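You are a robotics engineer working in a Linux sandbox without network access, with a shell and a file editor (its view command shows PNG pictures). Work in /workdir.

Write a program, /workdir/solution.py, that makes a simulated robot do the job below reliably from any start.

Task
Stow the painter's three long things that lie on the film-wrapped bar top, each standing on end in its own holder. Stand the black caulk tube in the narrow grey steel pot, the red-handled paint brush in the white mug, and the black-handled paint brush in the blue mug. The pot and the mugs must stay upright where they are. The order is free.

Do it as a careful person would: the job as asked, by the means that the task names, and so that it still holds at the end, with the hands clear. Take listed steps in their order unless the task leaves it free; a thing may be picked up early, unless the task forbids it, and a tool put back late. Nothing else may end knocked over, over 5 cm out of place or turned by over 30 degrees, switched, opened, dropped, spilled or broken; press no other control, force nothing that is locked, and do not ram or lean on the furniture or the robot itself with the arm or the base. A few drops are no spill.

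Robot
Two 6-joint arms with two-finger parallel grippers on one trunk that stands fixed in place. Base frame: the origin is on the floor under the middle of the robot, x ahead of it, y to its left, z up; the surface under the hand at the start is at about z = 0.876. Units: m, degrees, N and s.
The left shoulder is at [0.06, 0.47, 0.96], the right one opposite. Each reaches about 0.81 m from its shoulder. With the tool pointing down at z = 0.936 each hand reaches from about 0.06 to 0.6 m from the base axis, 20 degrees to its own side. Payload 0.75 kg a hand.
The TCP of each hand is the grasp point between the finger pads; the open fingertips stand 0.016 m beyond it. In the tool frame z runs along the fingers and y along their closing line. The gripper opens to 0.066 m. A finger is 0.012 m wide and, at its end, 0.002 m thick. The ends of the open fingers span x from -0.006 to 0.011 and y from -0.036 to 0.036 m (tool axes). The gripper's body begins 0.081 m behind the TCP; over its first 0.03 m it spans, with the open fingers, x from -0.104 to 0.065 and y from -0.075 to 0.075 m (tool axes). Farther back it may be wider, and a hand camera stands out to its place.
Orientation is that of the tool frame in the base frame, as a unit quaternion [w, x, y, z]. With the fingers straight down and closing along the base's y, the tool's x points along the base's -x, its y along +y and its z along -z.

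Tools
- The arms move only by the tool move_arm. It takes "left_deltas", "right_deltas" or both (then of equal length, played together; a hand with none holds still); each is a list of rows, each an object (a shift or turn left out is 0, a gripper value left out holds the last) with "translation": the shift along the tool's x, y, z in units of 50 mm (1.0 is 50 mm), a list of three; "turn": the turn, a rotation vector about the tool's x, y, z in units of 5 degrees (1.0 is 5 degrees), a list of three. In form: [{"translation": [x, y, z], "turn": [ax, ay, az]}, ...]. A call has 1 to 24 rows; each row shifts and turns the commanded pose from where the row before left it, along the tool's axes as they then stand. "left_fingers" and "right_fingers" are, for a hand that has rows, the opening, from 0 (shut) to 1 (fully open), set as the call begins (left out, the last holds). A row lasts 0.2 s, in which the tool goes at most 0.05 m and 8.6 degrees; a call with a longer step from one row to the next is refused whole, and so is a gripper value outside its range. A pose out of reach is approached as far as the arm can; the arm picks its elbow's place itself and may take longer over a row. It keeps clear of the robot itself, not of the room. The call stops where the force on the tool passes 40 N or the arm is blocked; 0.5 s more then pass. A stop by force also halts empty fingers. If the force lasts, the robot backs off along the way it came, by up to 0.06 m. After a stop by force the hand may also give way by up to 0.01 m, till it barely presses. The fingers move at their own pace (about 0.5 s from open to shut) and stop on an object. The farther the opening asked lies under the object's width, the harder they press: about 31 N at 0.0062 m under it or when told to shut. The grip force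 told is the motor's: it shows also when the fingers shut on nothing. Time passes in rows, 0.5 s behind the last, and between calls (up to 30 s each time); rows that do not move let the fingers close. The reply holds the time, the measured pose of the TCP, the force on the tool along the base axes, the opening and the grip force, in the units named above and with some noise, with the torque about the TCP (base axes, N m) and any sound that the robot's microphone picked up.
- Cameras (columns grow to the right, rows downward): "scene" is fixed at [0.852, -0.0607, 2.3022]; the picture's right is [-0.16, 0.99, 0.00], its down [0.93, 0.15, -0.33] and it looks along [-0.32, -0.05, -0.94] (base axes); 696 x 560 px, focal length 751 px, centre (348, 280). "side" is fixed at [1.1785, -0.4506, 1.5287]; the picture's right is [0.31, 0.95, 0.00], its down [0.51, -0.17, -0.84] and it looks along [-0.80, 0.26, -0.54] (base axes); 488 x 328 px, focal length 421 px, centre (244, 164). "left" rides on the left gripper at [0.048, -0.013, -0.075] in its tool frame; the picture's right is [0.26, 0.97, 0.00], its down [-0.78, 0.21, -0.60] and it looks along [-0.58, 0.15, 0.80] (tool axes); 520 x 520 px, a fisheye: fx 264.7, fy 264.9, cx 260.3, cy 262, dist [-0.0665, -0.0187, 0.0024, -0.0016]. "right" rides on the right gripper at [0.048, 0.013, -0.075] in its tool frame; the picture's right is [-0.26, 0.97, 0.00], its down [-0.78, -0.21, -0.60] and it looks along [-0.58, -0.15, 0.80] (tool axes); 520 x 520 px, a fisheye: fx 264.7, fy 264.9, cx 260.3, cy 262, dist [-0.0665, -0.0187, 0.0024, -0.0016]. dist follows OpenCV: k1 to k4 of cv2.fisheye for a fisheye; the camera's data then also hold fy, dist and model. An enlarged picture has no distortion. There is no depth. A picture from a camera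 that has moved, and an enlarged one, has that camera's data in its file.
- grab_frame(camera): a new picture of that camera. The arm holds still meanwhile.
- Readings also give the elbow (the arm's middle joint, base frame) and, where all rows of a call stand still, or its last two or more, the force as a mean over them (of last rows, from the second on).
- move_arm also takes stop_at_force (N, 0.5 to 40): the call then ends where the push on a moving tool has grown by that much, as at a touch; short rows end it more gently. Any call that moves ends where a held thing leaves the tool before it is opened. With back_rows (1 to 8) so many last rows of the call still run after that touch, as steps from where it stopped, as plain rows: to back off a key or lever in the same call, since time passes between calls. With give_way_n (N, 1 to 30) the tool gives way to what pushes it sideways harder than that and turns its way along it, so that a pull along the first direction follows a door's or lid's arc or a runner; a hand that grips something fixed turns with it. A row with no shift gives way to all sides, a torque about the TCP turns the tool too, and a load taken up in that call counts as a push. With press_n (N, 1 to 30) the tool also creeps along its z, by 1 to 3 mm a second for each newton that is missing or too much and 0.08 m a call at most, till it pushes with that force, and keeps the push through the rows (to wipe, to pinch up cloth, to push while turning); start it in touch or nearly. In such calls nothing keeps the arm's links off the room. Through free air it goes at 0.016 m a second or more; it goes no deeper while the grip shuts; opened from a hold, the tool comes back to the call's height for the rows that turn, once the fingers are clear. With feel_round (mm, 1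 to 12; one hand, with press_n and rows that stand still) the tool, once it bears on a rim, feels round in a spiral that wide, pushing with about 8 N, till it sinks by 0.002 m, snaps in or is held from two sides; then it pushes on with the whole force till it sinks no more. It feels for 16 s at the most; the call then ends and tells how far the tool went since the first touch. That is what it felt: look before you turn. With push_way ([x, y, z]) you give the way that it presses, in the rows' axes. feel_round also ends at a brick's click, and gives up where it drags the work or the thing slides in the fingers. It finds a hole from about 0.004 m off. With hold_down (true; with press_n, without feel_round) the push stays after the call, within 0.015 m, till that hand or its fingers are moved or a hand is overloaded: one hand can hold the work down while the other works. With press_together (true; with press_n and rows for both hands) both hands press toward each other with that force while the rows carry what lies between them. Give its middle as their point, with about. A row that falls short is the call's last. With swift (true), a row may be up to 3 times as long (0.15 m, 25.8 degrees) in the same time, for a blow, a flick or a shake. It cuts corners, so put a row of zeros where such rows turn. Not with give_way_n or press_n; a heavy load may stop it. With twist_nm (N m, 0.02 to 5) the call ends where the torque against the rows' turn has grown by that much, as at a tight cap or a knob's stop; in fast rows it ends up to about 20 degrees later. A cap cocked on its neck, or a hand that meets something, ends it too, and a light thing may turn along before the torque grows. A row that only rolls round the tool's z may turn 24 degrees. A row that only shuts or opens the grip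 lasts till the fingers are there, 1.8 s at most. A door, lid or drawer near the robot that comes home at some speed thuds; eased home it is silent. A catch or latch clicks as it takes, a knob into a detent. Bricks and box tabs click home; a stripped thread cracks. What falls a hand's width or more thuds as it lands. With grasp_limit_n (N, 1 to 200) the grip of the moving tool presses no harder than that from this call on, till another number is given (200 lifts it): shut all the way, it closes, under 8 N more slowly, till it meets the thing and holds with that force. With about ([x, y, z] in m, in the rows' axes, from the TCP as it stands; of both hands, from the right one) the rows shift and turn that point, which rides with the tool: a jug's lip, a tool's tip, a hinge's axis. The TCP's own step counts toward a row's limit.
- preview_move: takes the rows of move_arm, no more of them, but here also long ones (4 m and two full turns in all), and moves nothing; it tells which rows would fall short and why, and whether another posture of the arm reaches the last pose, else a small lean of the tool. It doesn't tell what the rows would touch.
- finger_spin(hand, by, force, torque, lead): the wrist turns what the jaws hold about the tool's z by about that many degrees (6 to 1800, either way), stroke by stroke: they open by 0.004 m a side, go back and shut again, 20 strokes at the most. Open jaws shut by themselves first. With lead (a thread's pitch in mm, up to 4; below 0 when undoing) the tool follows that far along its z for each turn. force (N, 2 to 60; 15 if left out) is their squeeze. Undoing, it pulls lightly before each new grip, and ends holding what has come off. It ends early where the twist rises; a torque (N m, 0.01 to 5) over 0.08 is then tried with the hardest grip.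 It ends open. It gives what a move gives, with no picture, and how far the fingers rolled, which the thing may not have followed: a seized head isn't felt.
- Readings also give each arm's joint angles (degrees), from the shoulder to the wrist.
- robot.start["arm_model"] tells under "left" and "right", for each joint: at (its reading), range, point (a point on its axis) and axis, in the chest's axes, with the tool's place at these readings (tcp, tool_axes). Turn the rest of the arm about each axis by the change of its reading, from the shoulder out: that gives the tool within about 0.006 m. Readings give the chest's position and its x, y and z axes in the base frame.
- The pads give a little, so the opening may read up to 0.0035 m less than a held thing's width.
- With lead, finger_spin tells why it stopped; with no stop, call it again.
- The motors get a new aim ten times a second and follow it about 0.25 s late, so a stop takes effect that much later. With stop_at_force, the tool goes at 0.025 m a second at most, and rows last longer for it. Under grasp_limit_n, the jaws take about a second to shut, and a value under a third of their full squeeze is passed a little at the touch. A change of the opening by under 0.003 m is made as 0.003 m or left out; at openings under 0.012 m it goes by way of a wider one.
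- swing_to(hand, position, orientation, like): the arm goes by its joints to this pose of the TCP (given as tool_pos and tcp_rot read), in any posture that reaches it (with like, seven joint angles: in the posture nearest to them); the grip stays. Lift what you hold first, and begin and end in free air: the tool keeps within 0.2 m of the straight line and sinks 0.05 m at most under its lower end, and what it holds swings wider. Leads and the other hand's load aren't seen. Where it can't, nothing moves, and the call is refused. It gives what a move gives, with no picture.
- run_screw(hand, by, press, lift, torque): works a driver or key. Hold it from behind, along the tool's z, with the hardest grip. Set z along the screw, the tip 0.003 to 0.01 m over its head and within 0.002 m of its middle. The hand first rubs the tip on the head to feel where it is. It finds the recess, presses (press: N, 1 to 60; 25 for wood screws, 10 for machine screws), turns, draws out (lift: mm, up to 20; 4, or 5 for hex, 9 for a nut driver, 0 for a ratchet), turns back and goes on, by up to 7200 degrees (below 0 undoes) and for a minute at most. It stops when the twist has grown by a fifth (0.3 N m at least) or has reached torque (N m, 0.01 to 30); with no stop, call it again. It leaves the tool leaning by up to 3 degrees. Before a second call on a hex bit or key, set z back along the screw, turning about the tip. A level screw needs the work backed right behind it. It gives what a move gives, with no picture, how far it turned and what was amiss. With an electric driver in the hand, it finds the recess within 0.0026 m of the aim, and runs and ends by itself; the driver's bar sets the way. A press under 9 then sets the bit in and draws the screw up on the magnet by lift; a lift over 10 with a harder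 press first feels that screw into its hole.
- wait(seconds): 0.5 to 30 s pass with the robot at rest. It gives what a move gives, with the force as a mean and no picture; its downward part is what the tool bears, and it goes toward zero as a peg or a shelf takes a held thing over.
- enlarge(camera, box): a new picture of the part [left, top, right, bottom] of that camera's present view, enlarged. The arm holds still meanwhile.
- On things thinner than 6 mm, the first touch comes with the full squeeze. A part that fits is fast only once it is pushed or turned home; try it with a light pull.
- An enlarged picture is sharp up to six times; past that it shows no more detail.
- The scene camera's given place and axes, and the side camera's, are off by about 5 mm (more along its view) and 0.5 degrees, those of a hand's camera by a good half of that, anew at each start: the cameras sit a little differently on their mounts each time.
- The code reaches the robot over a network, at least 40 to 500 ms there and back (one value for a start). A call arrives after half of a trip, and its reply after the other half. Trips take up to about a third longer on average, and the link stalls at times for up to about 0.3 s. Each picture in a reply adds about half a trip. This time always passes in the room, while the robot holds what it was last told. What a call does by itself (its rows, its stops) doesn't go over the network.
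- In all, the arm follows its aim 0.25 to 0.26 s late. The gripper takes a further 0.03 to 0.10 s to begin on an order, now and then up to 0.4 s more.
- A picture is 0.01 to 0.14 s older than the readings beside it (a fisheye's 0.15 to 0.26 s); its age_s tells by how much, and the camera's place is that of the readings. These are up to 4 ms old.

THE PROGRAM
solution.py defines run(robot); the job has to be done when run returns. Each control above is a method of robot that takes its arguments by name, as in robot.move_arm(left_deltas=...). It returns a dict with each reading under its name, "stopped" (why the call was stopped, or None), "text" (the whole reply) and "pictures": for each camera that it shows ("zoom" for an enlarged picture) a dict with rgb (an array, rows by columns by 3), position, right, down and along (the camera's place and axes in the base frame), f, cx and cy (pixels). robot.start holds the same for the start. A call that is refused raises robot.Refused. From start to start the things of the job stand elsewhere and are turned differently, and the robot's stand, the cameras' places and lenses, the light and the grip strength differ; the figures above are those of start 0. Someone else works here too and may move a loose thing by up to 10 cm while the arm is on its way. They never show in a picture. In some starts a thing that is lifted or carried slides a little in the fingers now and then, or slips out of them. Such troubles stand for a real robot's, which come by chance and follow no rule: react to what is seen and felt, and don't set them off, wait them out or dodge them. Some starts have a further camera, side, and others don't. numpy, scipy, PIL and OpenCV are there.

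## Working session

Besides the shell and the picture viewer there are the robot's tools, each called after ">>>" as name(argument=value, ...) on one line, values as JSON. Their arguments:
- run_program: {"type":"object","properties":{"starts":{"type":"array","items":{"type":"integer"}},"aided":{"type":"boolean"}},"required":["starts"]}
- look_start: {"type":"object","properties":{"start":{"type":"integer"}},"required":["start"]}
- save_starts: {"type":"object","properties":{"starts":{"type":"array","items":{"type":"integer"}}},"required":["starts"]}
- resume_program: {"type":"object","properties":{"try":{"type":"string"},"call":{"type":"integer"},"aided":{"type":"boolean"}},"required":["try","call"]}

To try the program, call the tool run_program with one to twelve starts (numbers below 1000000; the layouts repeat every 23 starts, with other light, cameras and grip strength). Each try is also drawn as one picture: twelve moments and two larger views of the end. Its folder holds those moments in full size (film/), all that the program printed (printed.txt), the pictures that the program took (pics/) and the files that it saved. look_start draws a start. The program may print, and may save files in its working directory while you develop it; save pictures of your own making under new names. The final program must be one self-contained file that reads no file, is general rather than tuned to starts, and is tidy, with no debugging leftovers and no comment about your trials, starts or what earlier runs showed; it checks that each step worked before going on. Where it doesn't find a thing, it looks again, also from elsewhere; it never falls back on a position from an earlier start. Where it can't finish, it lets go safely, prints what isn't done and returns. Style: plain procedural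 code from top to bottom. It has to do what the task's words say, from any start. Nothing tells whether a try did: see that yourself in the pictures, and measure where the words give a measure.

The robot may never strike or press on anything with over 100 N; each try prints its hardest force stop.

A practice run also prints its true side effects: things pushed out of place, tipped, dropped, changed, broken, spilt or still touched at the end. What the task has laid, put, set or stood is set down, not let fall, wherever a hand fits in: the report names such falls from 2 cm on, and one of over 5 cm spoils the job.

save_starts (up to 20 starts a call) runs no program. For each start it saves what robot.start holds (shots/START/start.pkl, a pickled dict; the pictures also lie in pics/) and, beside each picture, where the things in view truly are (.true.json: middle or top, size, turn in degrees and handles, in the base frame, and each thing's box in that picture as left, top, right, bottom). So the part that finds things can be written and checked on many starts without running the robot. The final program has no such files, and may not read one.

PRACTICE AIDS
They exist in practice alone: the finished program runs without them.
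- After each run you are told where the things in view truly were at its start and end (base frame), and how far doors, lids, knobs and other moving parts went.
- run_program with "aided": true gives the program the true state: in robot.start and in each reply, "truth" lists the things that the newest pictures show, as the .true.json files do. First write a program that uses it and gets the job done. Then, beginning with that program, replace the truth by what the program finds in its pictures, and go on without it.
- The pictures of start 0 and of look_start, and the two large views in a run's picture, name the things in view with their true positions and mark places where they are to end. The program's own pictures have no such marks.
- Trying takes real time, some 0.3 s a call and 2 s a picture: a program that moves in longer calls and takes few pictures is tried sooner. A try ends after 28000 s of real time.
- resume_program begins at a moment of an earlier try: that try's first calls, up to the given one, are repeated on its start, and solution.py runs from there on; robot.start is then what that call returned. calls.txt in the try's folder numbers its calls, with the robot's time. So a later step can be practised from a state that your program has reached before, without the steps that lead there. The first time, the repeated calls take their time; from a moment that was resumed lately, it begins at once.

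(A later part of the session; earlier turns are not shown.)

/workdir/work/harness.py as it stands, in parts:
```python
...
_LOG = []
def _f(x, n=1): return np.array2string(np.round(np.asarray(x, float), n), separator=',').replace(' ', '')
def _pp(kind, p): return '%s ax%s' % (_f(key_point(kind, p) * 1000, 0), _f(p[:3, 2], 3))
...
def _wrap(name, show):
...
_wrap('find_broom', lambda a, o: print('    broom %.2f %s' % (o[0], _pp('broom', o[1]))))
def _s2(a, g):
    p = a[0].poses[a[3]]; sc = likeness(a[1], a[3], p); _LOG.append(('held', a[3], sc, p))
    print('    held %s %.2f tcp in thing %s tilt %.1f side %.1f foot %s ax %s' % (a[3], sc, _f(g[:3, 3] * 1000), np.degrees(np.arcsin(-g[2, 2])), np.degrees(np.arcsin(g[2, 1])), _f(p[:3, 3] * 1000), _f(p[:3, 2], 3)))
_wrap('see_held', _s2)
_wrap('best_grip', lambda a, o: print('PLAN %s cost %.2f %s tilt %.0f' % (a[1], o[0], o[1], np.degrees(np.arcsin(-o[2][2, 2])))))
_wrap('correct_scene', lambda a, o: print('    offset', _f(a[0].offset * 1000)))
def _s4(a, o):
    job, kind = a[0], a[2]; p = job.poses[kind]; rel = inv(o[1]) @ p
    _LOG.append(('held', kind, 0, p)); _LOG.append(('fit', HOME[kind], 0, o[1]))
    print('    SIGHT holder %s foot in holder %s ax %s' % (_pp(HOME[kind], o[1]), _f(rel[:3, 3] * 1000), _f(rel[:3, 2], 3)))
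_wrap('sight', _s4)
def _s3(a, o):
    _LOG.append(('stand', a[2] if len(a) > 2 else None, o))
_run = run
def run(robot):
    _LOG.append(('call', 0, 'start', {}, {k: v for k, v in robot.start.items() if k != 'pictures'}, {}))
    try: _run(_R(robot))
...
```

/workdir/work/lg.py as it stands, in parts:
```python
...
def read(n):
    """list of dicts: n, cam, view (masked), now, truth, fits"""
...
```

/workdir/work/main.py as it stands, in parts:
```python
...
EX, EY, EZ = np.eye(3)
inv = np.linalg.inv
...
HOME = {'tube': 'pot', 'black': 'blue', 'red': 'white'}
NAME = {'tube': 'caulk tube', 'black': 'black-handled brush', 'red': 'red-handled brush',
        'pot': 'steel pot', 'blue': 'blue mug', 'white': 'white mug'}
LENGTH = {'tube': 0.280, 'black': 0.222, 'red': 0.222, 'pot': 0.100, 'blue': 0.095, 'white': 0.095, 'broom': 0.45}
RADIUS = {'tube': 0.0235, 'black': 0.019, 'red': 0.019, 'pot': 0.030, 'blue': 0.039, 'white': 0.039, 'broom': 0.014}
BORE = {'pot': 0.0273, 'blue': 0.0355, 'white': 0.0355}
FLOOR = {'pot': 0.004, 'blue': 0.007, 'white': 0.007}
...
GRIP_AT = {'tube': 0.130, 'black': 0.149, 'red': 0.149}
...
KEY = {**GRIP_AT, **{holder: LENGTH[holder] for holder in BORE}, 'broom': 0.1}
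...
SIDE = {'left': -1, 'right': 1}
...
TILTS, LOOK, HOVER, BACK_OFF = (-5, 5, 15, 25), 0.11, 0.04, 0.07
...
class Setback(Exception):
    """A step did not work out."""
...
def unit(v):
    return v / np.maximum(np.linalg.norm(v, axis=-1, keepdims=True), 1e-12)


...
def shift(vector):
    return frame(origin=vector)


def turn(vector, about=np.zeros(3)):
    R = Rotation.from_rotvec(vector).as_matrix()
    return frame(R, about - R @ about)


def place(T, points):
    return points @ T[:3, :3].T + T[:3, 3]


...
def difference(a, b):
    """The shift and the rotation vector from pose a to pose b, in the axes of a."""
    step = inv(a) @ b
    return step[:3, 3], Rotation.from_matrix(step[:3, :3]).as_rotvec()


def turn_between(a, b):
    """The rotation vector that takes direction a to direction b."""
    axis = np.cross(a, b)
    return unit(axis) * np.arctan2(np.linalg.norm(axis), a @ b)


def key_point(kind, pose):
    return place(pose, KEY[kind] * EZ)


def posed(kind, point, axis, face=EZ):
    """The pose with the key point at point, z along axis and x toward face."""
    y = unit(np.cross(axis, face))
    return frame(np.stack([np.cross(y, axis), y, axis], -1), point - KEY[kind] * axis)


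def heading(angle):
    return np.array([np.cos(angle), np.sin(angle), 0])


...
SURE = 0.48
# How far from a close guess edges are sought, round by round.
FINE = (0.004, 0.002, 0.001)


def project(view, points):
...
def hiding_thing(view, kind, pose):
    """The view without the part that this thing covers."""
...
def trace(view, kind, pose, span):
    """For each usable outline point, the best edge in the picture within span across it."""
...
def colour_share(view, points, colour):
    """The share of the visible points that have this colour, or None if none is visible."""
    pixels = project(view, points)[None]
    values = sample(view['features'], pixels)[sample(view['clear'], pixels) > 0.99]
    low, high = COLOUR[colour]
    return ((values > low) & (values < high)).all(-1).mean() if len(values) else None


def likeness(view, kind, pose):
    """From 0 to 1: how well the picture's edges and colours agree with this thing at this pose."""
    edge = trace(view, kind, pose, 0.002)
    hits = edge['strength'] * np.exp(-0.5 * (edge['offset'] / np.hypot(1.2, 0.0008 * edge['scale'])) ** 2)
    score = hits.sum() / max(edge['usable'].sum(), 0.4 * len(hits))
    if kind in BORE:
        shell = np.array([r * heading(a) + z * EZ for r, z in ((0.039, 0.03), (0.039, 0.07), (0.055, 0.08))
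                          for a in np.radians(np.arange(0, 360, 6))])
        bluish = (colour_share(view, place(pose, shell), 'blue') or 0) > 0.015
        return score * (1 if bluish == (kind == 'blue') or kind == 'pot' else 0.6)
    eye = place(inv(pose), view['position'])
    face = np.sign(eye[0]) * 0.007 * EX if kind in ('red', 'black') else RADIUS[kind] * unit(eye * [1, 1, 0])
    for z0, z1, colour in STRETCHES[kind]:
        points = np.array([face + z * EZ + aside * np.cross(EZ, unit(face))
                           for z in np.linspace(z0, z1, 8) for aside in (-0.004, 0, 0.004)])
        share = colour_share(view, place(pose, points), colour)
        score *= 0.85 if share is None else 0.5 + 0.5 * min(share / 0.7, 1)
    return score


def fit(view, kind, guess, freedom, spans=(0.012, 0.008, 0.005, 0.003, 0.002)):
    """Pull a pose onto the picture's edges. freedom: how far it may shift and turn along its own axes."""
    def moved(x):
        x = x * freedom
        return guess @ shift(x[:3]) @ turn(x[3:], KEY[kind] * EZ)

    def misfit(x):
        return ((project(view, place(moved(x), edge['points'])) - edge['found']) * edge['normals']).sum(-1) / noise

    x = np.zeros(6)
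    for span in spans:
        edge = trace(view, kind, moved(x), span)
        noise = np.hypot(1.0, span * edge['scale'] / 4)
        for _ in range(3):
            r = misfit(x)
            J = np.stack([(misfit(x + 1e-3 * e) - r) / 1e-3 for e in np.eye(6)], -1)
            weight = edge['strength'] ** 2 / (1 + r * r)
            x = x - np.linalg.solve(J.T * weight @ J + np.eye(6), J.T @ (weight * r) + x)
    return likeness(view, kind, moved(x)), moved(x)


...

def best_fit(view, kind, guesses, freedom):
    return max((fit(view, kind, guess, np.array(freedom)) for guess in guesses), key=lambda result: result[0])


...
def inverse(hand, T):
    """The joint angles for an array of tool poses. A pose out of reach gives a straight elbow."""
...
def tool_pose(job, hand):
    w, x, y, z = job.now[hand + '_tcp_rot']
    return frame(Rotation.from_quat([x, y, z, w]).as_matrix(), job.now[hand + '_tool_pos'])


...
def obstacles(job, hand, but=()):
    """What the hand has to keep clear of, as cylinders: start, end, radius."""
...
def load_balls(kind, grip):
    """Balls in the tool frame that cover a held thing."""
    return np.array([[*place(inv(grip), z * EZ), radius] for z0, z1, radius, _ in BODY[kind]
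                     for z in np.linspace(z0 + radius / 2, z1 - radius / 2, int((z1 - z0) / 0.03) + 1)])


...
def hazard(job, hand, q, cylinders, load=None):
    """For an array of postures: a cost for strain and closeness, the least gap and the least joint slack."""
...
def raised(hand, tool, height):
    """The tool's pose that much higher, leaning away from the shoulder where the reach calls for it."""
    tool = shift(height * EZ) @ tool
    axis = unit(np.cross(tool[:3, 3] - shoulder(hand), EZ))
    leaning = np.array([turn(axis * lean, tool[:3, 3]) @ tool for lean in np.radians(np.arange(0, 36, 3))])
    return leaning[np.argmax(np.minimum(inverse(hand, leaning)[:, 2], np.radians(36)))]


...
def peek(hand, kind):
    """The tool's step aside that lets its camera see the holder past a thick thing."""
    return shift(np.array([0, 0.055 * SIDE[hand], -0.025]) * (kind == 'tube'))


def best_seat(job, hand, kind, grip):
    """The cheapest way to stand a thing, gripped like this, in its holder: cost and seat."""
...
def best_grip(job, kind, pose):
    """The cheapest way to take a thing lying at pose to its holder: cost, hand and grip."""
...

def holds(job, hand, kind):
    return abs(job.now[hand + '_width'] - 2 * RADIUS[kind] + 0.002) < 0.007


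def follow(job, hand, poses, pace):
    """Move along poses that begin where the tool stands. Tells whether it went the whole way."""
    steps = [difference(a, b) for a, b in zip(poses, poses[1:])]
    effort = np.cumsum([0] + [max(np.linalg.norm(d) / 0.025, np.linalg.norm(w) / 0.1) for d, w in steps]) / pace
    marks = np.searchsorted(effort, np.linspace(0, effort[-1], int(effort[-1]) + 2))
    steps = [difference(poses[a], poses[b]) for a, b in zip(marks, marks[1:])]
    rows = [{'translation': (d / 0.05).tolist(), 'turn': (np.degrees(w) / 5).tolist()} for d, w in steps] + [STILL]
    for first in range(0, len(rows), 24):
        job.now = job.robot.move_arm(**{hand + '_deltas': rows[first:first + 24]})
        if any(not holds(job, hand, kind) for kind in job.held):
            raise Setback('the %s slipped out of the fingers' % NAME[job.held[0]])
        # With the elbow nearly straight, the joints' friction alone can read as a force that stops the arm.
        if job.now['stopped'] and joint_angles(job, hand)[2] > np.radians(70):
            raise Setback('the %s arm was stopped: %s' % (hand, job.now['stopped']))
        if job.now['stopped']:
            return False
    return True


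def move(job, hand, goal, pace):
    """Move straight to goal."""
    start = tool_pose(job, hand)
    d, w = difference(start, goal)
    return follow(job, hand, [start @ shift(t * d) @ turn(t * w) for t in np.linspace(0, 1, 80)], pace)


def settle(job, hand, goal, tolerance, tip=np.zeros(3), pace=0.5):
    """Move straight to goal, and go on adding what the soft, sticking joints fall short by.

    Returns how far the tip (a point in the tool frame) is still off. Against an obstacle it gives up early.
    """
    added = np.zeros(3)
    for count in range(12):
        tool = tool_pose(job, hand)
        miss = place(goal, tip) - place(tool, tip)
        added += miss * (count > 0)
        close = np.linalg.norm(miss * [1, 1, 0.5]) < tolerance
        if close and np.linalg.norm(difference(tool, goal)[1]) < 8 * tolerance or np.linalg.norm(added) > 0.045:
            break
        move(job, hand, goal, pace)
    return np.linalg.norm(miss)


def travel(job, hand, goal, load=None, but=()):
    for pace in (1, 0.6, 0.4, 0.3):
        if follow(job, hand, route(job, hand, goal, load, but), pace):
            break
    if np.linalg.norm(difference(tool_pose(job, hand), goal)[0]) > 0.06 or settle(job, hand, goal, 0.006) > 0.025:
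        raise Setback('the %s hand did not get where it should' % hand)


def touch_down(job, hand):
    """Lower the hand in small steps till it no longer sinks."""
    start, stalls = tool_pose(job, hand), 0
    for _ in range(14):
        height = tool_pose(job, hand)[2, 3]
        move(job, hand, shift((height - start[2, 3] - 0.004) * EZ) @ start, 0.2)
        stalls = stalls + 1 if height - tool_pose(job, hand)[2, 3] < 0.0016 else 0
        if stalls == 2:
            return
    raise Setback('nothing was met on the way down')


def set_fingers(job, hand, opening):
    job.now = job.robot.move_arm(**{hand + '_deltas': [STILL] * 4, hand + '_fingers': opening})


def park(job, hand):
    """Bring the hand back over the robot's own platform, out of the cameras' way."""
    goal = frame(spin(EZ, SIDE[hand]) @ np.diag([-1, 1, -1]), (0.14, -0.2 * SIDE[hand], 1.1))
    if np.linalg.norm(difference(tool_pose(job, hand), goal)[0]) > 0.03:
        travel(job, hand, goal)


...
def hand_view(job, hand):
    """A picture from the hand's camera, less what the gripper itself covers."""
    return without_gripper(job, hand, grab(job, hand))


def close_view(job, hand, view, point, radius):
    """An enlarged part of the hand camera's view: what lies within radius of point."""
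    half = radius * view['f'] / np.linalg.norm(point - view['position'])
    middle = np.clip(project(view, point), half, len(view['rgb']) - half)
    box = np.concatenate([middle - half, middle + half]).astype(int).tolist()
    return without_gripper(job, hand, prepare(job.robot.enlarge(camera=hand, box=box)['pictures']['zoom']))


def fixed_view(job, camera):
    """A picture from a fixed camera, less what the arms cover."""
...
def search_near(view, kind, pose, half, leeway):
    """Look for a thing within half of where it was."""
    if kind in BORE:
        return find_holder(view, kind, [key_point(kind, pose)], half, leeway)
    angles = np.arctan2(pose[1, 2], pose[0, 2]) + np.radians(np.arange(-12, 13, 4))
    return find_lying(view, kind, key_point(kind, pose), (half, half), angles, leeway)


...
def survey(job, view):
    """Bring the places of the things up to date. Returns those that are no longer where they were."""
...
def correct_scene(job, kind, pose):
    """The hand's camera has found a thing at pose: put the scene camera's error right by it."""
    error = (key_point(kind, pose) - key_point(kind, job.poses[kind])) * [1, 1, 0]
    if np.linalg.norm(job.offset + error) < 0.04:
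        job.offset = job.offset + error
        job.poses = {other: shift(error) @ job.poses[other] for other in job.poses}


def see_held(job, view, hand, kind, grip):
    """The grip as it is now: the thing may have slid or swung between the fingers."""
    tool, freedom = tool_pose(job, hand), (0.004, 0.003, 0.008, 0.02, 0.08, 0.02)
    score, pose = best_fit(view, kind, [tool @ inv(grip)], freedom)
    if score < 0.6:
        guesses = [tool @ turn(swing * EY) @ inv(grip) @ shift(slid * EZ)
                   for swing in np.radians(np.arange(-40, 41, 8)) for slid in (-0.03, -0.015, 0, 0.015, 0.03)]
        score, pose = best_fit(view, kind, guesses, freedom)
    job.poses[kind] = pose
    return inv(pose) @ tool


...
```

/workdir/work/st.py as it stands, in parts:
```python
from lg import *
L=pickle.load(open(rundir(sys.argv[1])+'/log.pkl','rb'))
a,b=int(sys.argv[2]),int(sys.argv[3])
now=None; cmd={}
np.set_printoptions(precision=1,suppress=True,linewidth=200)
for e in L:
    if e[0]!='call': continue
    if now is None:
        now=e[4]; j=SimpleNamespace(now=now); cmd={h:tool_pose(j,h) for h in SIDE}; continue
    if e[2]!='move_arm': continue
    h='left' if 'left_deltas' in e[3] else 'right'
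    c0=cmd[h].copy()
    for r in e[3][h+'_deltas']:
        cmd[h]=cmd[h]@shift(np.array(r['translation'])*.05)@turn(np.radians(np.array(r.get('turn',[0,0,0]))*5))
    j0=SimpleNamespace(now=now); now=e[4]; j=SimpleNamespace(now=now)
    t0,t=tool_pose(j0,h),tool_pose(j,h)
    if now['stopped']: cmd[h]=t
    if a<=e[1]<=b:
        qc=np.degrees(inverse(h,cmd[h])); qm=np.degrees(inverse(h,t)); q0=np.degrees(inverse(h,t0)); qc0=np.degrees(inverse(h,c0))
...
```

View /workdir/work/a.png

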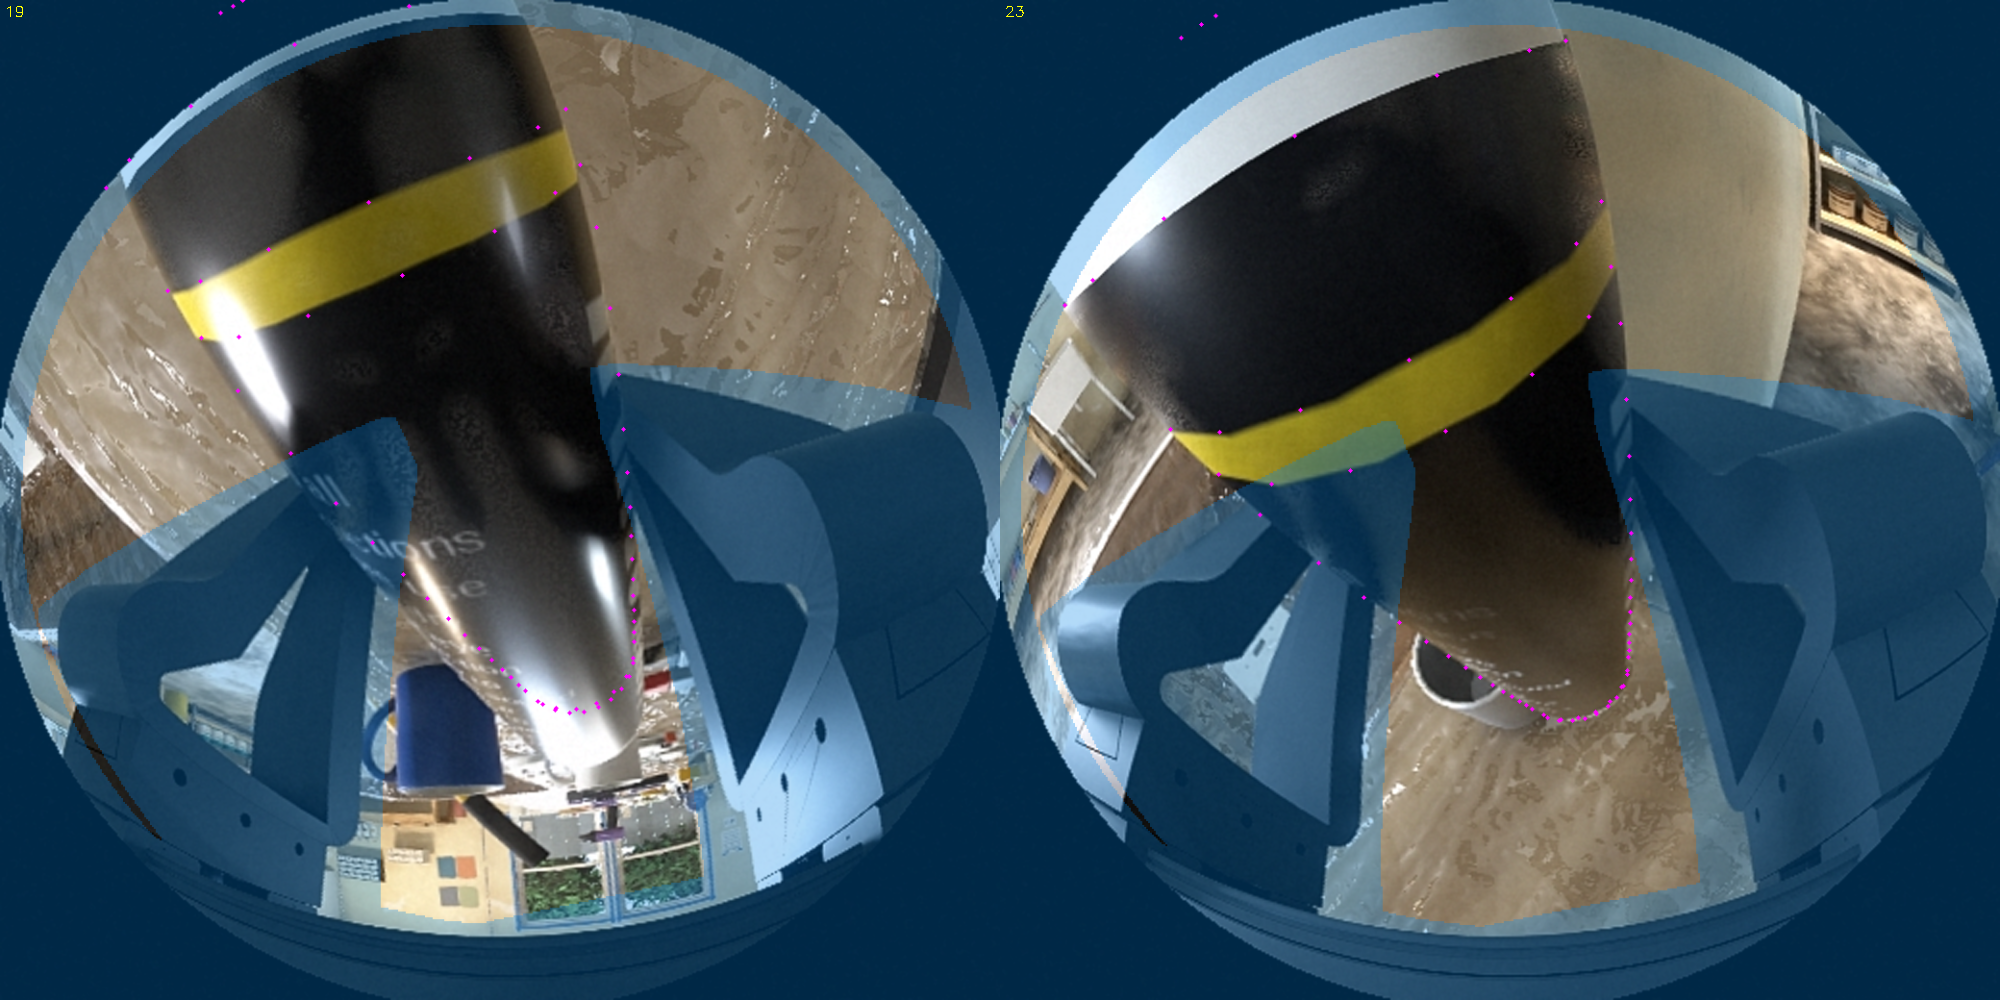

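```bash
cd /workdir/work; cp main.py main_v1.py; cat > ed1.py <<'E'
s=open('main.py').read()
def rep(a,b,cnt=1):
    global s
    assert s.count(a)==cnt,(a,s.count(a))
    s=s.replace(a,b)
def between(a,b,new):
    global s
    i=s.index(a); j=s.index(b,i) if b else len(s)
    s=s[:i]+new+s[j:]

# colours seen at a grazing angle are reflections
rep("""        share = colour_share(view, place(pose, points), colour)
""","""        # At a grazing angle a glossy surface shows the room instead of its own colour.
        share = colour_share(view, place(pose, points[unit(eye - points) @ unit(face) > 0.35]), colour)
""")
rep("""    pixels = project(view, points)[None]
    values =""","""    pixels = np.vstack([project(view, points), [-9, -9]])[None]
    values =""")
rep("""def best_fit(view, kind, guesses, freedom):
    return max((fit(view, kind, guess, np.array(freedom)) for guess in guesses), key=lambda result: result[0])
""","""def best_fit(view, kind, guesses, freedom, spans=COARSE):
    return max((fit(view, kind, guess, np.array(freedom), spans) for guess in guesses), key=lambda result: result[0])
""")
rep("def fit(view, kind, guess, freedom, spans=(0.012, 0.008, 0.005, 0.003, 0.002)):","def fit(view, kind, guess, freedom, spans):")
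rep("""# How far from a close guess edges are sought, round by round.
FINE = (0.004, 0.002, 0.001)
""","""# How far from a rough or a close guess edges are sought, round by round.
COARSE, FINE = (0.012, 0.008, 0.005, 0.003, 0.002), (0.003, 0.002, 0.001)
""")

between("def holds(job, hand, kind):","def follow(","")
rep("""        if any(not holds(job, hand, kind) for kind in job.held):
            raise Setback('the %s slipped out of the fingers' % NAME[job.held[0]])
""","""        if job.held and job.now[hand + '_width'] < 0.006:
            raise Setback('the %s slipped out of the fingers' % NAME[job.held.pop()])
""")
between("def settle(","def travel(",'''def settle(job, hand, goal, tolerance, pace=0.5):
    """Move straight to goal, and go on adding what the soft, sticking joints fall short by. Returns the rest."""
    added = np.zeros(3)
    for count in range(8):
        tool = tool_pose(job, hand)
        miss = (goal - tool)[:3, 3]
        added += miss * (count > 0)
        close = np.linalg.norm(miss * [1, 1, 0.5]) < tolerance
        if close and np.linalg.norm(difference(tool, goal)[1]) < 8 * tolerance or np.linalg.norm(added) > 0.045:
            break
        move(job, hand, goal, pace)
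    return np.linalg.norm(miss)


''')
between("def touch_down(","def set_fingers(",'''def sink(job, hand, goal, tolerance, tip=np.zeros(3)):
    """Go down to goal in short steps, keeping the tip (a point in the tool frame) plumb over its end.

    Returns how far above goal it ends: it gives up where the hand trails by more than the joints account for.
    """
    trail = 0
    for _ in range(50):
        tool = tool_pose(job, hand)
        miss = place(goal, tip) - place(tool, tip)
        aside = np.linalg.norm(miss[:2])
        if aside < tolerance and miss[2] > -0.002 or trail > 0.022:
            break
        step = np.clip(miss[2] - 0.002, -4 * tolerance, 0) * (aside < 1.5 * tolerance)
        move(job, hand, shift((step - miss[2]) * EZ) @ goal, 0.3)
        trail = max(trail - step + (tool_pose(job, hand) - tool)[2, 3], 0)
    return -miss[2]


''')
between("def see_held(",None,'''def see_held(job, hand, view, kind):
    """Measure the grip as it is now: the thing may have slid or swung between the fingers."""
    tool = tool_pose(job, hand)
    guesses = [tool @ turn(swing * EY) @ inv(job.grip) @ shift(slid * EZ)
               for swing in np.radians(np.arange(-36, 37, 6)) for slid in (-0.03, -0.015, 0, 0.015, 0.03)]
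    _, pose = best_fit(view, kind, guesses, (0.004, 0.003, 0.008, 0.02, 0.08, 0.02))
    if kind == 'tube':
        # The yellow ring fixes the upper end; only an enlarged picture shows the foot's thin edge well.
        close, ring = close_view(job, hand, view, pose[:3, 3], 0.055), 0.183 * EZ
        guesses = [pose @ turn(swing * EY, ring) for swing in np.radians(np.arange(-10, 10.1, 0.5))]
        _, foot = best_fit(close, kind, guesses, (0.001, 0.001, 3e-4, 0.01, 0.005, 0), FINE)
        pose = pose @ turn(turn_between(-ring, place(inv(pose), foot[:3, 3]) - ring), ring)
    job.poses[kind], job.grip = pose, inv(pose) @ tool


def near_edges(job, hand, view, kind):
    """Where the held thing's edges next to the camera lie, relative to the known grip."""
    edge = trace(view, kind, tool_pose(job, hand) @ inv(job.grip), 0.004)
    return (edge['offset'] / edge['scale'])[(edge['points'][:, 2] > GRIP_AT[kind]) & (edge['strength'] > 0.5)]


def see_holder(job, hand, view, kind, pose, freedom):
    """The pose of the held thing's holder, from an enlarged picture."""
    holder = HOME[kind]
    close = close_view(job, hand, view, key_point(holder, pose) - 0.015 * EZ, RADIUS[holder] + 0.025)
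    close = hiding_thing(close, kind, tool_pose(job, hand) @ inv(job.grip))
    return best_fit(close, holder, [pose], freedom, (0.008, 0.005) + FINE)[1]


def see_standing(job, hand, kind, pose):
    """Check that a thing stands in its holder, which the hand's camera saw at pose, and note how it leans."""
    holder, view = HOME[kind], hand_view(job, hand)
    _, pose = best_fit(hiding_thing(view, kind, job.poses[kind]), holder, [pose], (0.006, 0.006, 0.002, 0.01, 0.01, 0))
    face, guesses = place(inv(pose), job.poses[kind][:3, 3] + job.poses[kind][:3, 0]), []
    reach, leans = (0.003, [0, 3]) if kind == 'tube' else (BORE[holder] - 0.008, [8, 16, 24, 32])
    for a, lean in itertools.product(np.radians(np.arange(0, 360, 20)), np.radians(leans)):
        axis = np.cos(lean) * EZ + np.sin(lean) * heading(a)
        foot = FLOOR[holder] * EZ + (reach - (LENGTH[holder] - FLOOR[holder]) * np.tan(lean)) * heading(a)
        guesses.append(pose @ posed(kind, foot + KEY[kind] * axis, axis, face))
    score, thing = best_fit(hiding_thing(view, holder, pose), kind, guesses, (0.005, 0.005, 0.005, 0.05, 0.05, 0.3))
    seat = inv(pose) @ thing
    job.poses[kind] = shift(job.poses[holder][:3, 3]) @ seat
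    return score > 0.25 and seat[2, 3] < 0.03 and np.linalg.norm(seat[:2, 3]) < BORE[holder] + 0.01


# ---------------------------------------------------------------- the steps

def pick(job, hand, kind, grip):
    """Take a lying thing and lift it."""
    pose = job.poses[kind]
    travel(job, hand, raised(hand, pose @ grip, LOOK))
    if survey(job, fixed_view(job, 'scene')):
        raise Setback('something on the bar was moved')
    for half, height in ((0.05, 0.06), (0.025, 0.03), (0.015, None)):
        score, pose = search_near(hand_view(job, hand), kind, pose, half, 0.012)
        if score < 0.3:
            raise Setback('the %s is not where it was' % NAME[kind])
        pose = posed(kind, key_point(kind, pose), unit(pose[:3, 2] * [1, 1, 0]))
        if height:
            settle(job, hand, raised(hand, pose @ grip, height), 0.003)
    correct_scene(job, kind, pose)
    if sink(job, hand, pose @ grip, 0.002) > 0.007:
        raise Setback('the fingers do not get down round the %s' % NAME[kind])
    set_fingers(job, hand, 0)
    if abs(job.now[hand + '_width'] - 2 * RADIUS[kind] + 0.002) > 0.007:
        raise Setback('the fingers missed the %s' % NAME[kind])
    job.held, job.grip = [kind], grip
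    tool, load = tool_pose(job, hand), load_balls(kind, grip)
    lifts = np.array([raised(hand, shift(aside * heading(a)) @ tool, 0.06)
                      for aside in (0, 0.015) for a in np.radians(np.arange(0, 360, 45))])
    costs = hazard(job, hand, inverse(hand, lifts), obstacles(job, hand, [kind]), load)[0]
    settle(job, hand, lifts[costs.argmin()], 0.006, pace=0.4)
    see_held(job, hand, hand_view(job, hand), kind)


def carry(job, hand, kind):
    """Bring a held thing upright over its holder. Returns the seat, and the holder's pose as the hand sees it."""
    holder = HOME[kind]
    survey(job, fixed_view(job, 'scene'))
    cost, seat = best_seat(job, hand, kind, job.grip)
    if not np.isfinite(cost):
        raise Setback('the %s is out of reach' % NAME[holder])
    pose = shift(job.poses[holder][:3, 3])
    over = shift((LENGTH[holder] + HOVER) * EZ) @ pose @ seat @ job.grip @ peek(hand, kind)
    travel(job, hand, over, load_balls(kind, job.grip), [kind])
    view = hand_view(job, hand)
    see_held(job, hand, view, kind)
    if survey(job, fixed_view(job, 'scene')):
        raise Setback('something on the bar was moved')
    score, pose = search_near(hiding_thing(view, kind, job.poses[kind]), holder, pose, 0.05, 0.012)
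    if score < 0.4:
        raise Setback('the %s is not where it was' % NAME[holder])
    return seat, see_holder(job, hand, view, kind, pose, (0.004, 0.004, 0.006, 0.03, 0.03, 0))


def insert(job, hand, kind, seat, pose):
    """Lower a held thing into its holder till it stands on the bottom. Returns the holder's pose."""
    holder, tip = HOME[kind], inv(job.grip)[:3, 3]
    depth = LENGTH[holder] - FLOOR[holder]
    # The foot's height over the rim at each stage, and how closely it has to keep to the middle on the way there.
    stages = ((0.03, 0.002), (0.012, 0.0012), (-0.015, 0.0012), (-0.05, 0.002)) if kind == 'tube' else ((0.02, 0.004), (-0.03, 0.004))
    for gap, tolerance in stages + ((-depth - 0.008, 0.003),):
        height = place(inv(pose) @ tool_pose(job, hand), tip)[2] - FLOOR[holder]
        goal = shift((depth + gap - height) * EZ) @ pose @ shift(height * EZ) @ seat @ job.grip
        short = sink(job, hand, goal, tolerance, tip)
        if gap < -depth and short < 0.018:
            return pose
        if short > 0.005:
            break
        view = hand_view(job, hand)
        shifts = near_edges(job, hand, view, kind)
        if len(shifts) < 5 or np.median(np.abs(shifts)) > tolerance / 2:
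            raise Setback('the %s moved in the fingers' % NAME[kind])
        pose = see_holder(job, hand, view, kind, pose, (0.004, 0.004, 3e-4, 0.001, 0.001, 0))
    raise Setback('the %s does not go in' % NAME[kind])


def release(job, hand):
    """Ease the push on a thing that has been set down, open the fingers and draw them back."""
    job.poses[job.held[0]] = tool_pose(job, hand) @ inv(job.grip)
    move(job, hand, shift(0.006 * EZ) @ tool_pose(job, hand), 0.3)
    job.held = []
    set_fingers(job, hand, 1)
    settle(job, hand, tool_pose(job, hand) @ shift(-BACK_OFF * EZ), 0.008, pace=0.4)


def run(robot):
    job = SimpleNamespace(robot=robot, now=robot.start, poses={}, offset=np.zeros(3), held=[], grip=None, stowed=[])
    for kind in HOME:
        for hand in SIDE:
            park(job, hand)
        survey(job, fixed_view(job, 'scene'))
        cost, hand, grip = best_grip(job, kind, job.poses[kind])
        pick(job, hand, kind, grip)
        pose = insert(job, hand, kind, *carry(job, hand, kind))
        release(job, hand)
        see_standing(job, hand, kind, pose)
        job.stowed += [kind, HOME[kind]]
    for hand in SIDE:
        park(job, hand)
    fixed_view(job, 'scene')
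''')
open('main.py','w').write(s)

s=open('harness.py').read()
between("def _s2(a, g):","_wrap('best_grip'",'''def _s2(a, o):
    job, kind = a[0], a[3]; g = job.grip; p = job.poses[kind]; sc = likeness(a[2], kind, p); _LOG.append(('held', kind, sc, p))
    print('    held %s %.2f tcp in thing %s tilt %.1f side %.1f foot %s ax %s' % (kind, sc, _f(g[:3, 3] * 1000), np.degrees(np.arcsin(-g[2, 2])), np.degrees(np.arcsin(g[2, 1])), _f(p[:3, 3] * 1000), _f(p[:3, 2], 3)))
_wrap('see_held', _s2)
_LAST = []
_wrap('best_fit', lambda a, o: _LAST.append(o))
_wrap('near_edges', lambda a, o: print('    near edges n %d median %.2f mm' % (len(o), 1000 * np.median(np.abs(o)) if len(o) else -1)))
_wrap('sink', lambda a, o: print('    SINK short %.1f' % (o * 1000)))
''')
between("def _s4(a, o):","_run = run",'''def _s4(a, o):
    job, kind = a[0], a[3]; p = tool_pose(job, a[1]) @ inv(job.grip); rel = inv(o) @ p
    _LOG.append(('held', kind, 0, p)); _LOG.append(('fit', HOME[kind], _LAST[-1][0], o))
    print('    SIGHT %.2f holder %s foot in holder %s ax %s' % (_LAST[-1][0], _pp(HOME[kind], o), _f(rel[:3, 3] * 1000), _f(rel[:3, 2], 3)))
_wrap('see_holder', _s4)
def _s3(a, o):
    kind = a[2]; _LOG.append(('fit', HOME[kind], *_LAST[-2])); _LOG.append(('held', kind, *_LAST[-1])); rel = inv(_LAST[-2][1]) @ _LAST[-1][1]
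    print('    STAND', kind, o, 'holder %.2f thing %.2f foot %s ax %s' % (_LAST[-2][0], _LAST[-1][0], _f(rel[:3, 3] * 1000), _f(rel[:3, 2], 2)))
_wrap('see_standing', _s3)
''')
open('harness.py','w').write(s)
E
python3 ed1.py; cat main.py harness.py > ../solution.py; cat t7.py; OMP_NUM_THREADS=1 python3 -c "import main"
```

```text
from common import load, truth, loadpic
from main import *
import sys,time
def truepose(th,k):
    t=th[k]
    if k in BORE: return shift([*t['top'][:2],t['top'][2]-FLOOR[k]])
    ti=np.radians(t['tilt']); y=np.radians(t['yaw'])
    if k=='tube':
        a=np.array([-np.cos(y)*np.sin(ti),-np.sin(y)*np.sin(ti),np.cos(ti)]); c=0.14
    else: a=heading(y); c=0.111
    return posed(k,np.array(t['centre'])+(KEY[k]-c)*a,a)
if __name__=='__main__':
  cam=sys.argv[1]
  for i in range(int(sys.argv[2]),int(sys.argv[3])):
    th=truth(i); v=prepare(load(i)['pictures'][cam]); s=f'{i:2d} '; t=time.time()
    for k in ('blue','white','pot','tube','red','black'):
        def f(v):
            if k in BORE: return find_holder(v,k,[np.array([x,y,TOP+0.003+KEY[k]]) for x in np.arange(0.3,0.8,0.14) for y in np.arange(-0.63,0.64,0.14)],0.07,0.003)
            return find_lying(v,k,np.array([0.52,0,LEVEL[k]]),(0.28,0.68),np.radians(np.arange(0,360,4)),0.003)
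        sc,pose=f(v)
        p0=truepose(th,k) if k in th else pose
        e=np.linalg.norm((key_point(k,pose)-key_point(k,p0))[:2])+np.linalg.norm(pose[:3,2]-p0[:3,2])*0.05
        v=hiding_thing(v,k,pose)
        s2,_=f(v)
        s+=f"{k} {sc:.2f} {e*1000:3.0f}{'!' if e>0.035 else ' '}({s2:.2f})| "
    print(s,round(time.time()-t,1),flush=True)
```

>>> run_program(starts=[1], aided=true)

```text
start 1: the program ran to its end; ended at 60 s after 45 calls; force stops 0; side effects: caulk photo is still touched; picture: runs/010_start1/film.png
truly, at the start (base frame, m): latex caulk tube middle [0.49, -0.241, 0.903], turned 90.0 degrees; stick pot top [0.63, -0.401, 0.88], turned -83.0 degrees; sash brush middle [0.442, 0.15, 0.895], turned 180.0 degrees; mug top [0.49, 0.307, 0.883], turned 0.0 degrees; paint brush middle [0.439, 0.07, 0.895], turned -180.0 degrees; mug top [0.6, 0.06, 0.892], turned 0.0 degrees; mug middle [0.508, 0.307, 0.923], turned 0.0 degrees; mug middle [0.617, 0.06, 0.933], turned 0.0 degrees
truly, at the end (base frame, m): latex caulk tube middle [0.631, -0.404, 1.107], turned -60.0 degrees; stick pot top [0.63, -0.401, 0.88], turned -83.0 degrees; sash brush middle [0.442, 0.15, 0.895], turned 180.0 degrees; mug top [0.49, 0.307, 0.883], turned 0.0 degrees; paint brush middle [0.439, 0.07, 0.895], turned -180.0 degrees; mug top [0.6, 0.06, 0.892], turned 0.0 degrees; stirrer pot middle [0.63, -0.401, 0.926], turned -83.0 degrees; mug middle [0.508, 0.307, 0.923], turned 0.0 degrees
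436  
  #23 t41 right rows 3 {} pos [570.4,-418.3,1152.6] F [-12.,-6.,-7.] w 0.0436  
  #24 picture right
    held tube 0.45 tcp in thing [-3.9,1.8,131.] tilt 12.8 side 0.3 foot [572.,-414.5,1021.6] ax [-0.017,0.003,1.]
  #26 picture scene
    near blue 0.79 [597.,60.,978.] ax[-0.023,-0.004,1.]
    near white 0.77 [487.,300.,978.] ax[-0.007,-0.005,1.]
    near red 0.86 [402.,147.,892.] ax[-0.999,-0.015,0.035]
    near black 0.65 [400.,69.,891.] ax[-0.999,0.001,0.041]
    near pot 0.83 [636.,-401.,978.] ax[0.004,0.,1.]
    SIGHT 0.82 holder [635.,-401.,978.] ax[-0.003,0.005,1.] foot in holder [-63.3,-13.4,143.9] ax [-0.014,-0.001,1.]
  #28 t45 right rows 10 {} pos [637.5,-403.9,1151.] F [-26.,-13.,-14.] w 0.0436  
  #29 t46 right rows 3 {} pos [636.6,-404.7,1147.5] F [6.,3.,2.] w 0.0436  
  #30 t48 right rows 3 {} pos [636.4,-404.7,1134.] F [11.,7.,2.] w 0.0436  
    SINK short -4.9
  #31 picture right
    near edges n 20 median 0.24 mm
    SIGHT 0.63 holder [634.,-401.,978.] ax[-0.003,0.005,1.] foot in holder [1.1,-0.4,125.2] ax [0.009,-0.,1.]
  #33 t49 right rows 2 {} pos [637.2,-404.8,1120.5] F [18.,8.,1.] w 0.0436  
  #34 t50 right rows 2 {} pos [635.9,-404.,1110.5] F [28.,14.,-1.] w 0.0436  
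  #35 t51 right rows 2 {} pos [635.6,-403.7,1110.] F [28.,13.,-0.] w 0.0436  
  #36 t52 right rows 2 {} pos [633.8,-404.6,1111.2] F [28.,14.,-1.] w 0.0436  
    SINK short -9.7
  #37 picture right
    near edges n 20 median 0.34 mm
    SIGHT 0.59 holder [634.,-401.,978.] ax[-0.003,0.005,1.] foot in holder [-0.3,-0.3,102.3] ax [-0.002,0.001,1.]
  #39 t54 right rows 2 {} pos [634.2,-403.9,1107.1] F [26.,13.,-1.] w 0.0436  
  #40 t54 right rows 2 {} pos [633.8,-404.3,1106.4] F [22.,10.,-1.] w 0.0436  
  #41 t56 right rows 2 {} pos [633.,-404.6,1103.1] F [22.,11.,-0.] w 0.0436  
  #42 t56 right rows 2 {} pos [633.3,-404.4,1103.8] F [12.,5.,-2.] w 0.0436  
  #43 t58 right rows 2 {} pos [633.2,-404.8,1103.4] F [11.,6.,0.] w 0.0436  
  #44 t58 right rows 2 {} pos [633.2,-405.5,1103.2] F [-9.,-4.,-4.] w 0.0436  
  #45 t60 right rows 2 {} pos [633.5,-405.,1101.2] F [-5.,-2.,-1.] w 0.0436  
    SINK short 7.3
Traceback (most recent call last):
  File "solution.py", line 992, in run
    try: _run(_R(robot))
         ~~~~^^^^^^^^^^^
  File "solution.py", line 926, in run
    pose = insert(job, hand, kind, *carry(job, hand, kind))
  File "solution.py", line 906, in insert
    raise Setback('the %s does not go in' % NAME[kind])
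<run_path>.Setback: the caulk tube does not go in
```

```bash
cd /workdir/work; head -40 ../runs/010_start1/printed.txt | cut -c1-170; python3 st.py 10 28 45; python3 lg.py 10 4 500
```

```text
  #1 t4 left rows 13 {} pos [140.5,199.8,1098.1] F [3.,-12.,6.] w 0.0660  
  #2 t7 right rows 12 {} pos [141.6,-198.2,1097.9] F [4.,12.,10.] w 0.0660  
  #3 picture scene
    bar blue 0.78 [606.,68.,975.] ax[-0.023,-0.003,1.]
    bar white 0.76 [496.,309.,975.] ax[-0.008,-0.006,1.]
    bar pot 0.72 [637.,-397.,977.] ax[0.01,-0.001,1.]
    bar tube 0.60 [501.,-226.,903.] ax[-0.013,-0.999,-0.042]
    bar red 0.86 [410.,153.,892.] ax[-0.999,-0.014,0.033]
    bar black 0.65 [408.,75.,892.] ax[-0.999,0.004,0.038]
    broom 0.74 [642.,239.,972.] ax[0.645,-0.133,-0.752]
PLAN tube cost 0.50 right tilt 15
  #4 t16 right rows 16 {} pos [494.9,-226.5,1010.] F [-18.,-8.,-6.] w 0.0660  
  #5 picture scene
    near blue 0.78 [606.,67.,976.] ax[-0.023,-0.003,1.]
    near white 0.76 [495.,308.,976.] ax[-0.008,-0.005,1.]
    near pot 0.73 [638.,-397.,975.] ax[0.01,-0.002,1.]
    near red 0.86 [410.,153.,892.] ax[-0.999,-0.015,0.033]
    near black 0.65 [408.,75.,891.] ax[-0.999,-0.,0.043]
  #6 picture right
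    near tube 0.67 [493.,-234.,902.] ax[0.004,-0.999,-0.035]
  #7 t19 right rows 6 {} pos [498.5,-229.9,967.1] F [4.,1.,7.] w 0.0660  
  #8 t20 right rows 2 {} pos [492.9,-233.3,956.4] F [3.,1.,3.] w 0.0660  
  #9 picture right
    near tube 0.67 [492.,-233.,903.] ax[0.008,-1.,-0.026]
  #10 t22 right rows 4 {} pos [492.2,-231.1,934.1] F [5.,1.,7.] w 0.0660  
  #11 picture right
    near tube 0.62 [492.,-233.,903.] ax[0.005,-1.,-0.03]
    offset [-8.4,-6.8,0.]
  #12 t23 right rows 3 {} pos [491.4,-231.6,925.6] F [4.,2.,6.] w 0.0660  
  #13 t24 right rows 3 {} pos [492.2,-232.1,917.6] F [5.,2.,7.] w 0.0660  
  #14 t26 right rows 3 {} pos [491.2,-232.4,908.9] F [-0.,-0.,5.] w 0.0660  
  #15 t27 right rows 3 {} pos [492.9,-232.,901.2] F [4.,1.,6.] w 0.0660  
    SINK short -0.0
  #16 t28 right rows 4 {'right_fingers': 0} pos [493.,-232.2,900.2] F [5.,0.,8.] w 0.0440  
  #17 t31 right rows 8 {} pos [477.5,-244.4,933.] F [-2.,-0.,-14.] w 0.0439  
  #18 t32 right rows 4 {} pos [483.1,-244.1,960.4] F [6.,3.,-10.] w 0.0439  
  #19 picture right
    held tube 0.39 tcp in thing [-4.3,2.3,130.8] tilt 12.1 side -0.4 foot [484.4,-113.7,971.5] ax [0.008,-0.999,-0.052]
  #21 picture scene
    near blue 0.78 [597.,60.,977.] ax[-0.023,-0.004,1.]
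28 dcmd [65.2 13.4  1.2] dpos [67.1 14.4 -1.6] dqc [ -2.09  15.69 -26.12   1.69   0.17 -11.44] dq [ -2.11  15.67 -25.47   1.6   -0.05 -11.08] lag [-0.01  0.19 -1.26 -1.74  0.53 -0.22]
29 dcmd [-1.7 -1.  -8. ] dpos [-0.9 -0.8 -3.5] dqc [ 0.   -0.36  2.12 -0.18  0.06  1.99] dq [-0.01  0.27  0.15 -0.03  0.57  0.99] lag [-0.   -0.43  0.7  -1.89  0.02  0.78]
30 dcmd [-0.9 -0.2 -8. ] dpos [ -0.2   0.  -13.5] dqc [ 0.01 -0.6   2.59 -0.24 -0.64  1.63] dq [-0.01 -0.09  2.55 -0.02 -0.43  1.7 ] lag [ 0.02 -0.95  0.74 -2.11 -0.2   0.71]
33 dcmd [-2.1  0.3 -4.9] dpos [  0.8  -0.1 -13.5] dqc [ 0.13 -0.85  2.59 -0.52 -0.58  2.15] dq [-0.04  0.09  2.54 -0.52 -0.71  2.42] lag [ 0.18 -1.89  0.79 -2.11 -0.07  0.45]
34 dcmd [-3.   0.5 -0.1] dpos [ -1.3   0.8 -10. ] dqc [ 0.19 -0.91  1.66 -0.22 -0.24  1.34] dq [ 0.15 -0.2   2.42 -0.54 -0.43  1.62] lag [ 0.22 -2.6   0.03 -1.78  0.13  0.16]
35 dcmd [-1.7 -0.3 -0.1] dpos [-0.3  0.3 -0.5] dqc [ 0.04 -0.59  0.94  0.07 -0.21  1.52] dq [ 0.04 -0.04  0.17 -0.02 -0.    1.34] lag [ 0.22 -3.14  0.8  -1.7  -0.08  0.35]
36 dcmd [-1.4 -0.6 -0.1] dpos [-1.8 -0.9  1.2] dqc [-0.01 -0.53  0.83  0.07 -0.22  0.26] dq [-0.01 -0.6   0.78  0.01 -0.13  0.23] lag [ 0.22 -3.07  0.86 -1.64 -0.17  0.37]
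39 dcmd [ 0.8  0.2 -4.8] dpos [ 0.4  0.7 -4.1] dqc [-0.03  0.17  0.57 -0.03 -0.24  0.64] dq [ 0.02 -0.01  0.69  0.07 -0.42  0.62] lag [ 0.17 -2.89  0.73 -1.74  0.    0.39]
40 dcmd [ 0.4 -0.5 -4.8] dpos [-0.4 -0.4 -0.7] dqc [-0.05  0.27  0.51 -0.2   0.03  0.73] dq [-0.01 -0.07  0.32 -0.15 -0.    0.42] lag [ 0.13 -2.55  0.92 -1.8   0.03  0.71]
41 dcmd [ 0.8 -0.1 -4.8] dpos [-0.8 -0.3 -3.3] dqc [-0.04  0.36  0.29 -0.08 -0.    0.43] dq [ 0.   -0.15  0.85 -0.03 -0.16  0.82] lag [ 0.09 -2.04  0.36 -1.84  0.18  0.32]
42 dcmd [ 1.6  0.2 -4.7] dpos [0.3 0.2 0.7] dqc [-0.05  0.59 -0.06 -0.13  0.04  0.18] dq [ 0.02  0.12 -0.28 -0.08  0.11  0.02] lag [ 0.02 -1.57  0.58 -1.89  0.11  0.48]
43 dcmd [ 1.2 -0.  -4.7] dpos [-0.1 -0.4 -0.4] dqc [-0.06  0.45  0.11 -0.03 -0.05  0.04] dq [-0.02 -0.05  0.26 -0.18 -0.06  0.3 ] lag [-0.01 -1.07  0.43 -1.75  0.13  0.22]
44 dcmd [ 1.3  0.3 -4.8] dpos [ 0.  -0.7 -0.2] dqc [-0.03  0.51 -0.08  0.13  0.   -0.19] dq [-0.07 -0.04  0.11 -0.02 -0.04 -0.3 ] lag [ 0.02 -0.53  0.24 -1.59  0.17  0.33]
45 dcmd [ 1.3  1.1 -4.8] dpos [ 0.3  0.5 -2. ] dqc [ 0.03  0.55 -0.16  0.15  0.03  0.15] dq [ 0.04  0.3  -0.14 -0.01  0.17  0.37] lag [ 0.01 -0.28  0.21 -1.44  0.03  0.12]
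```

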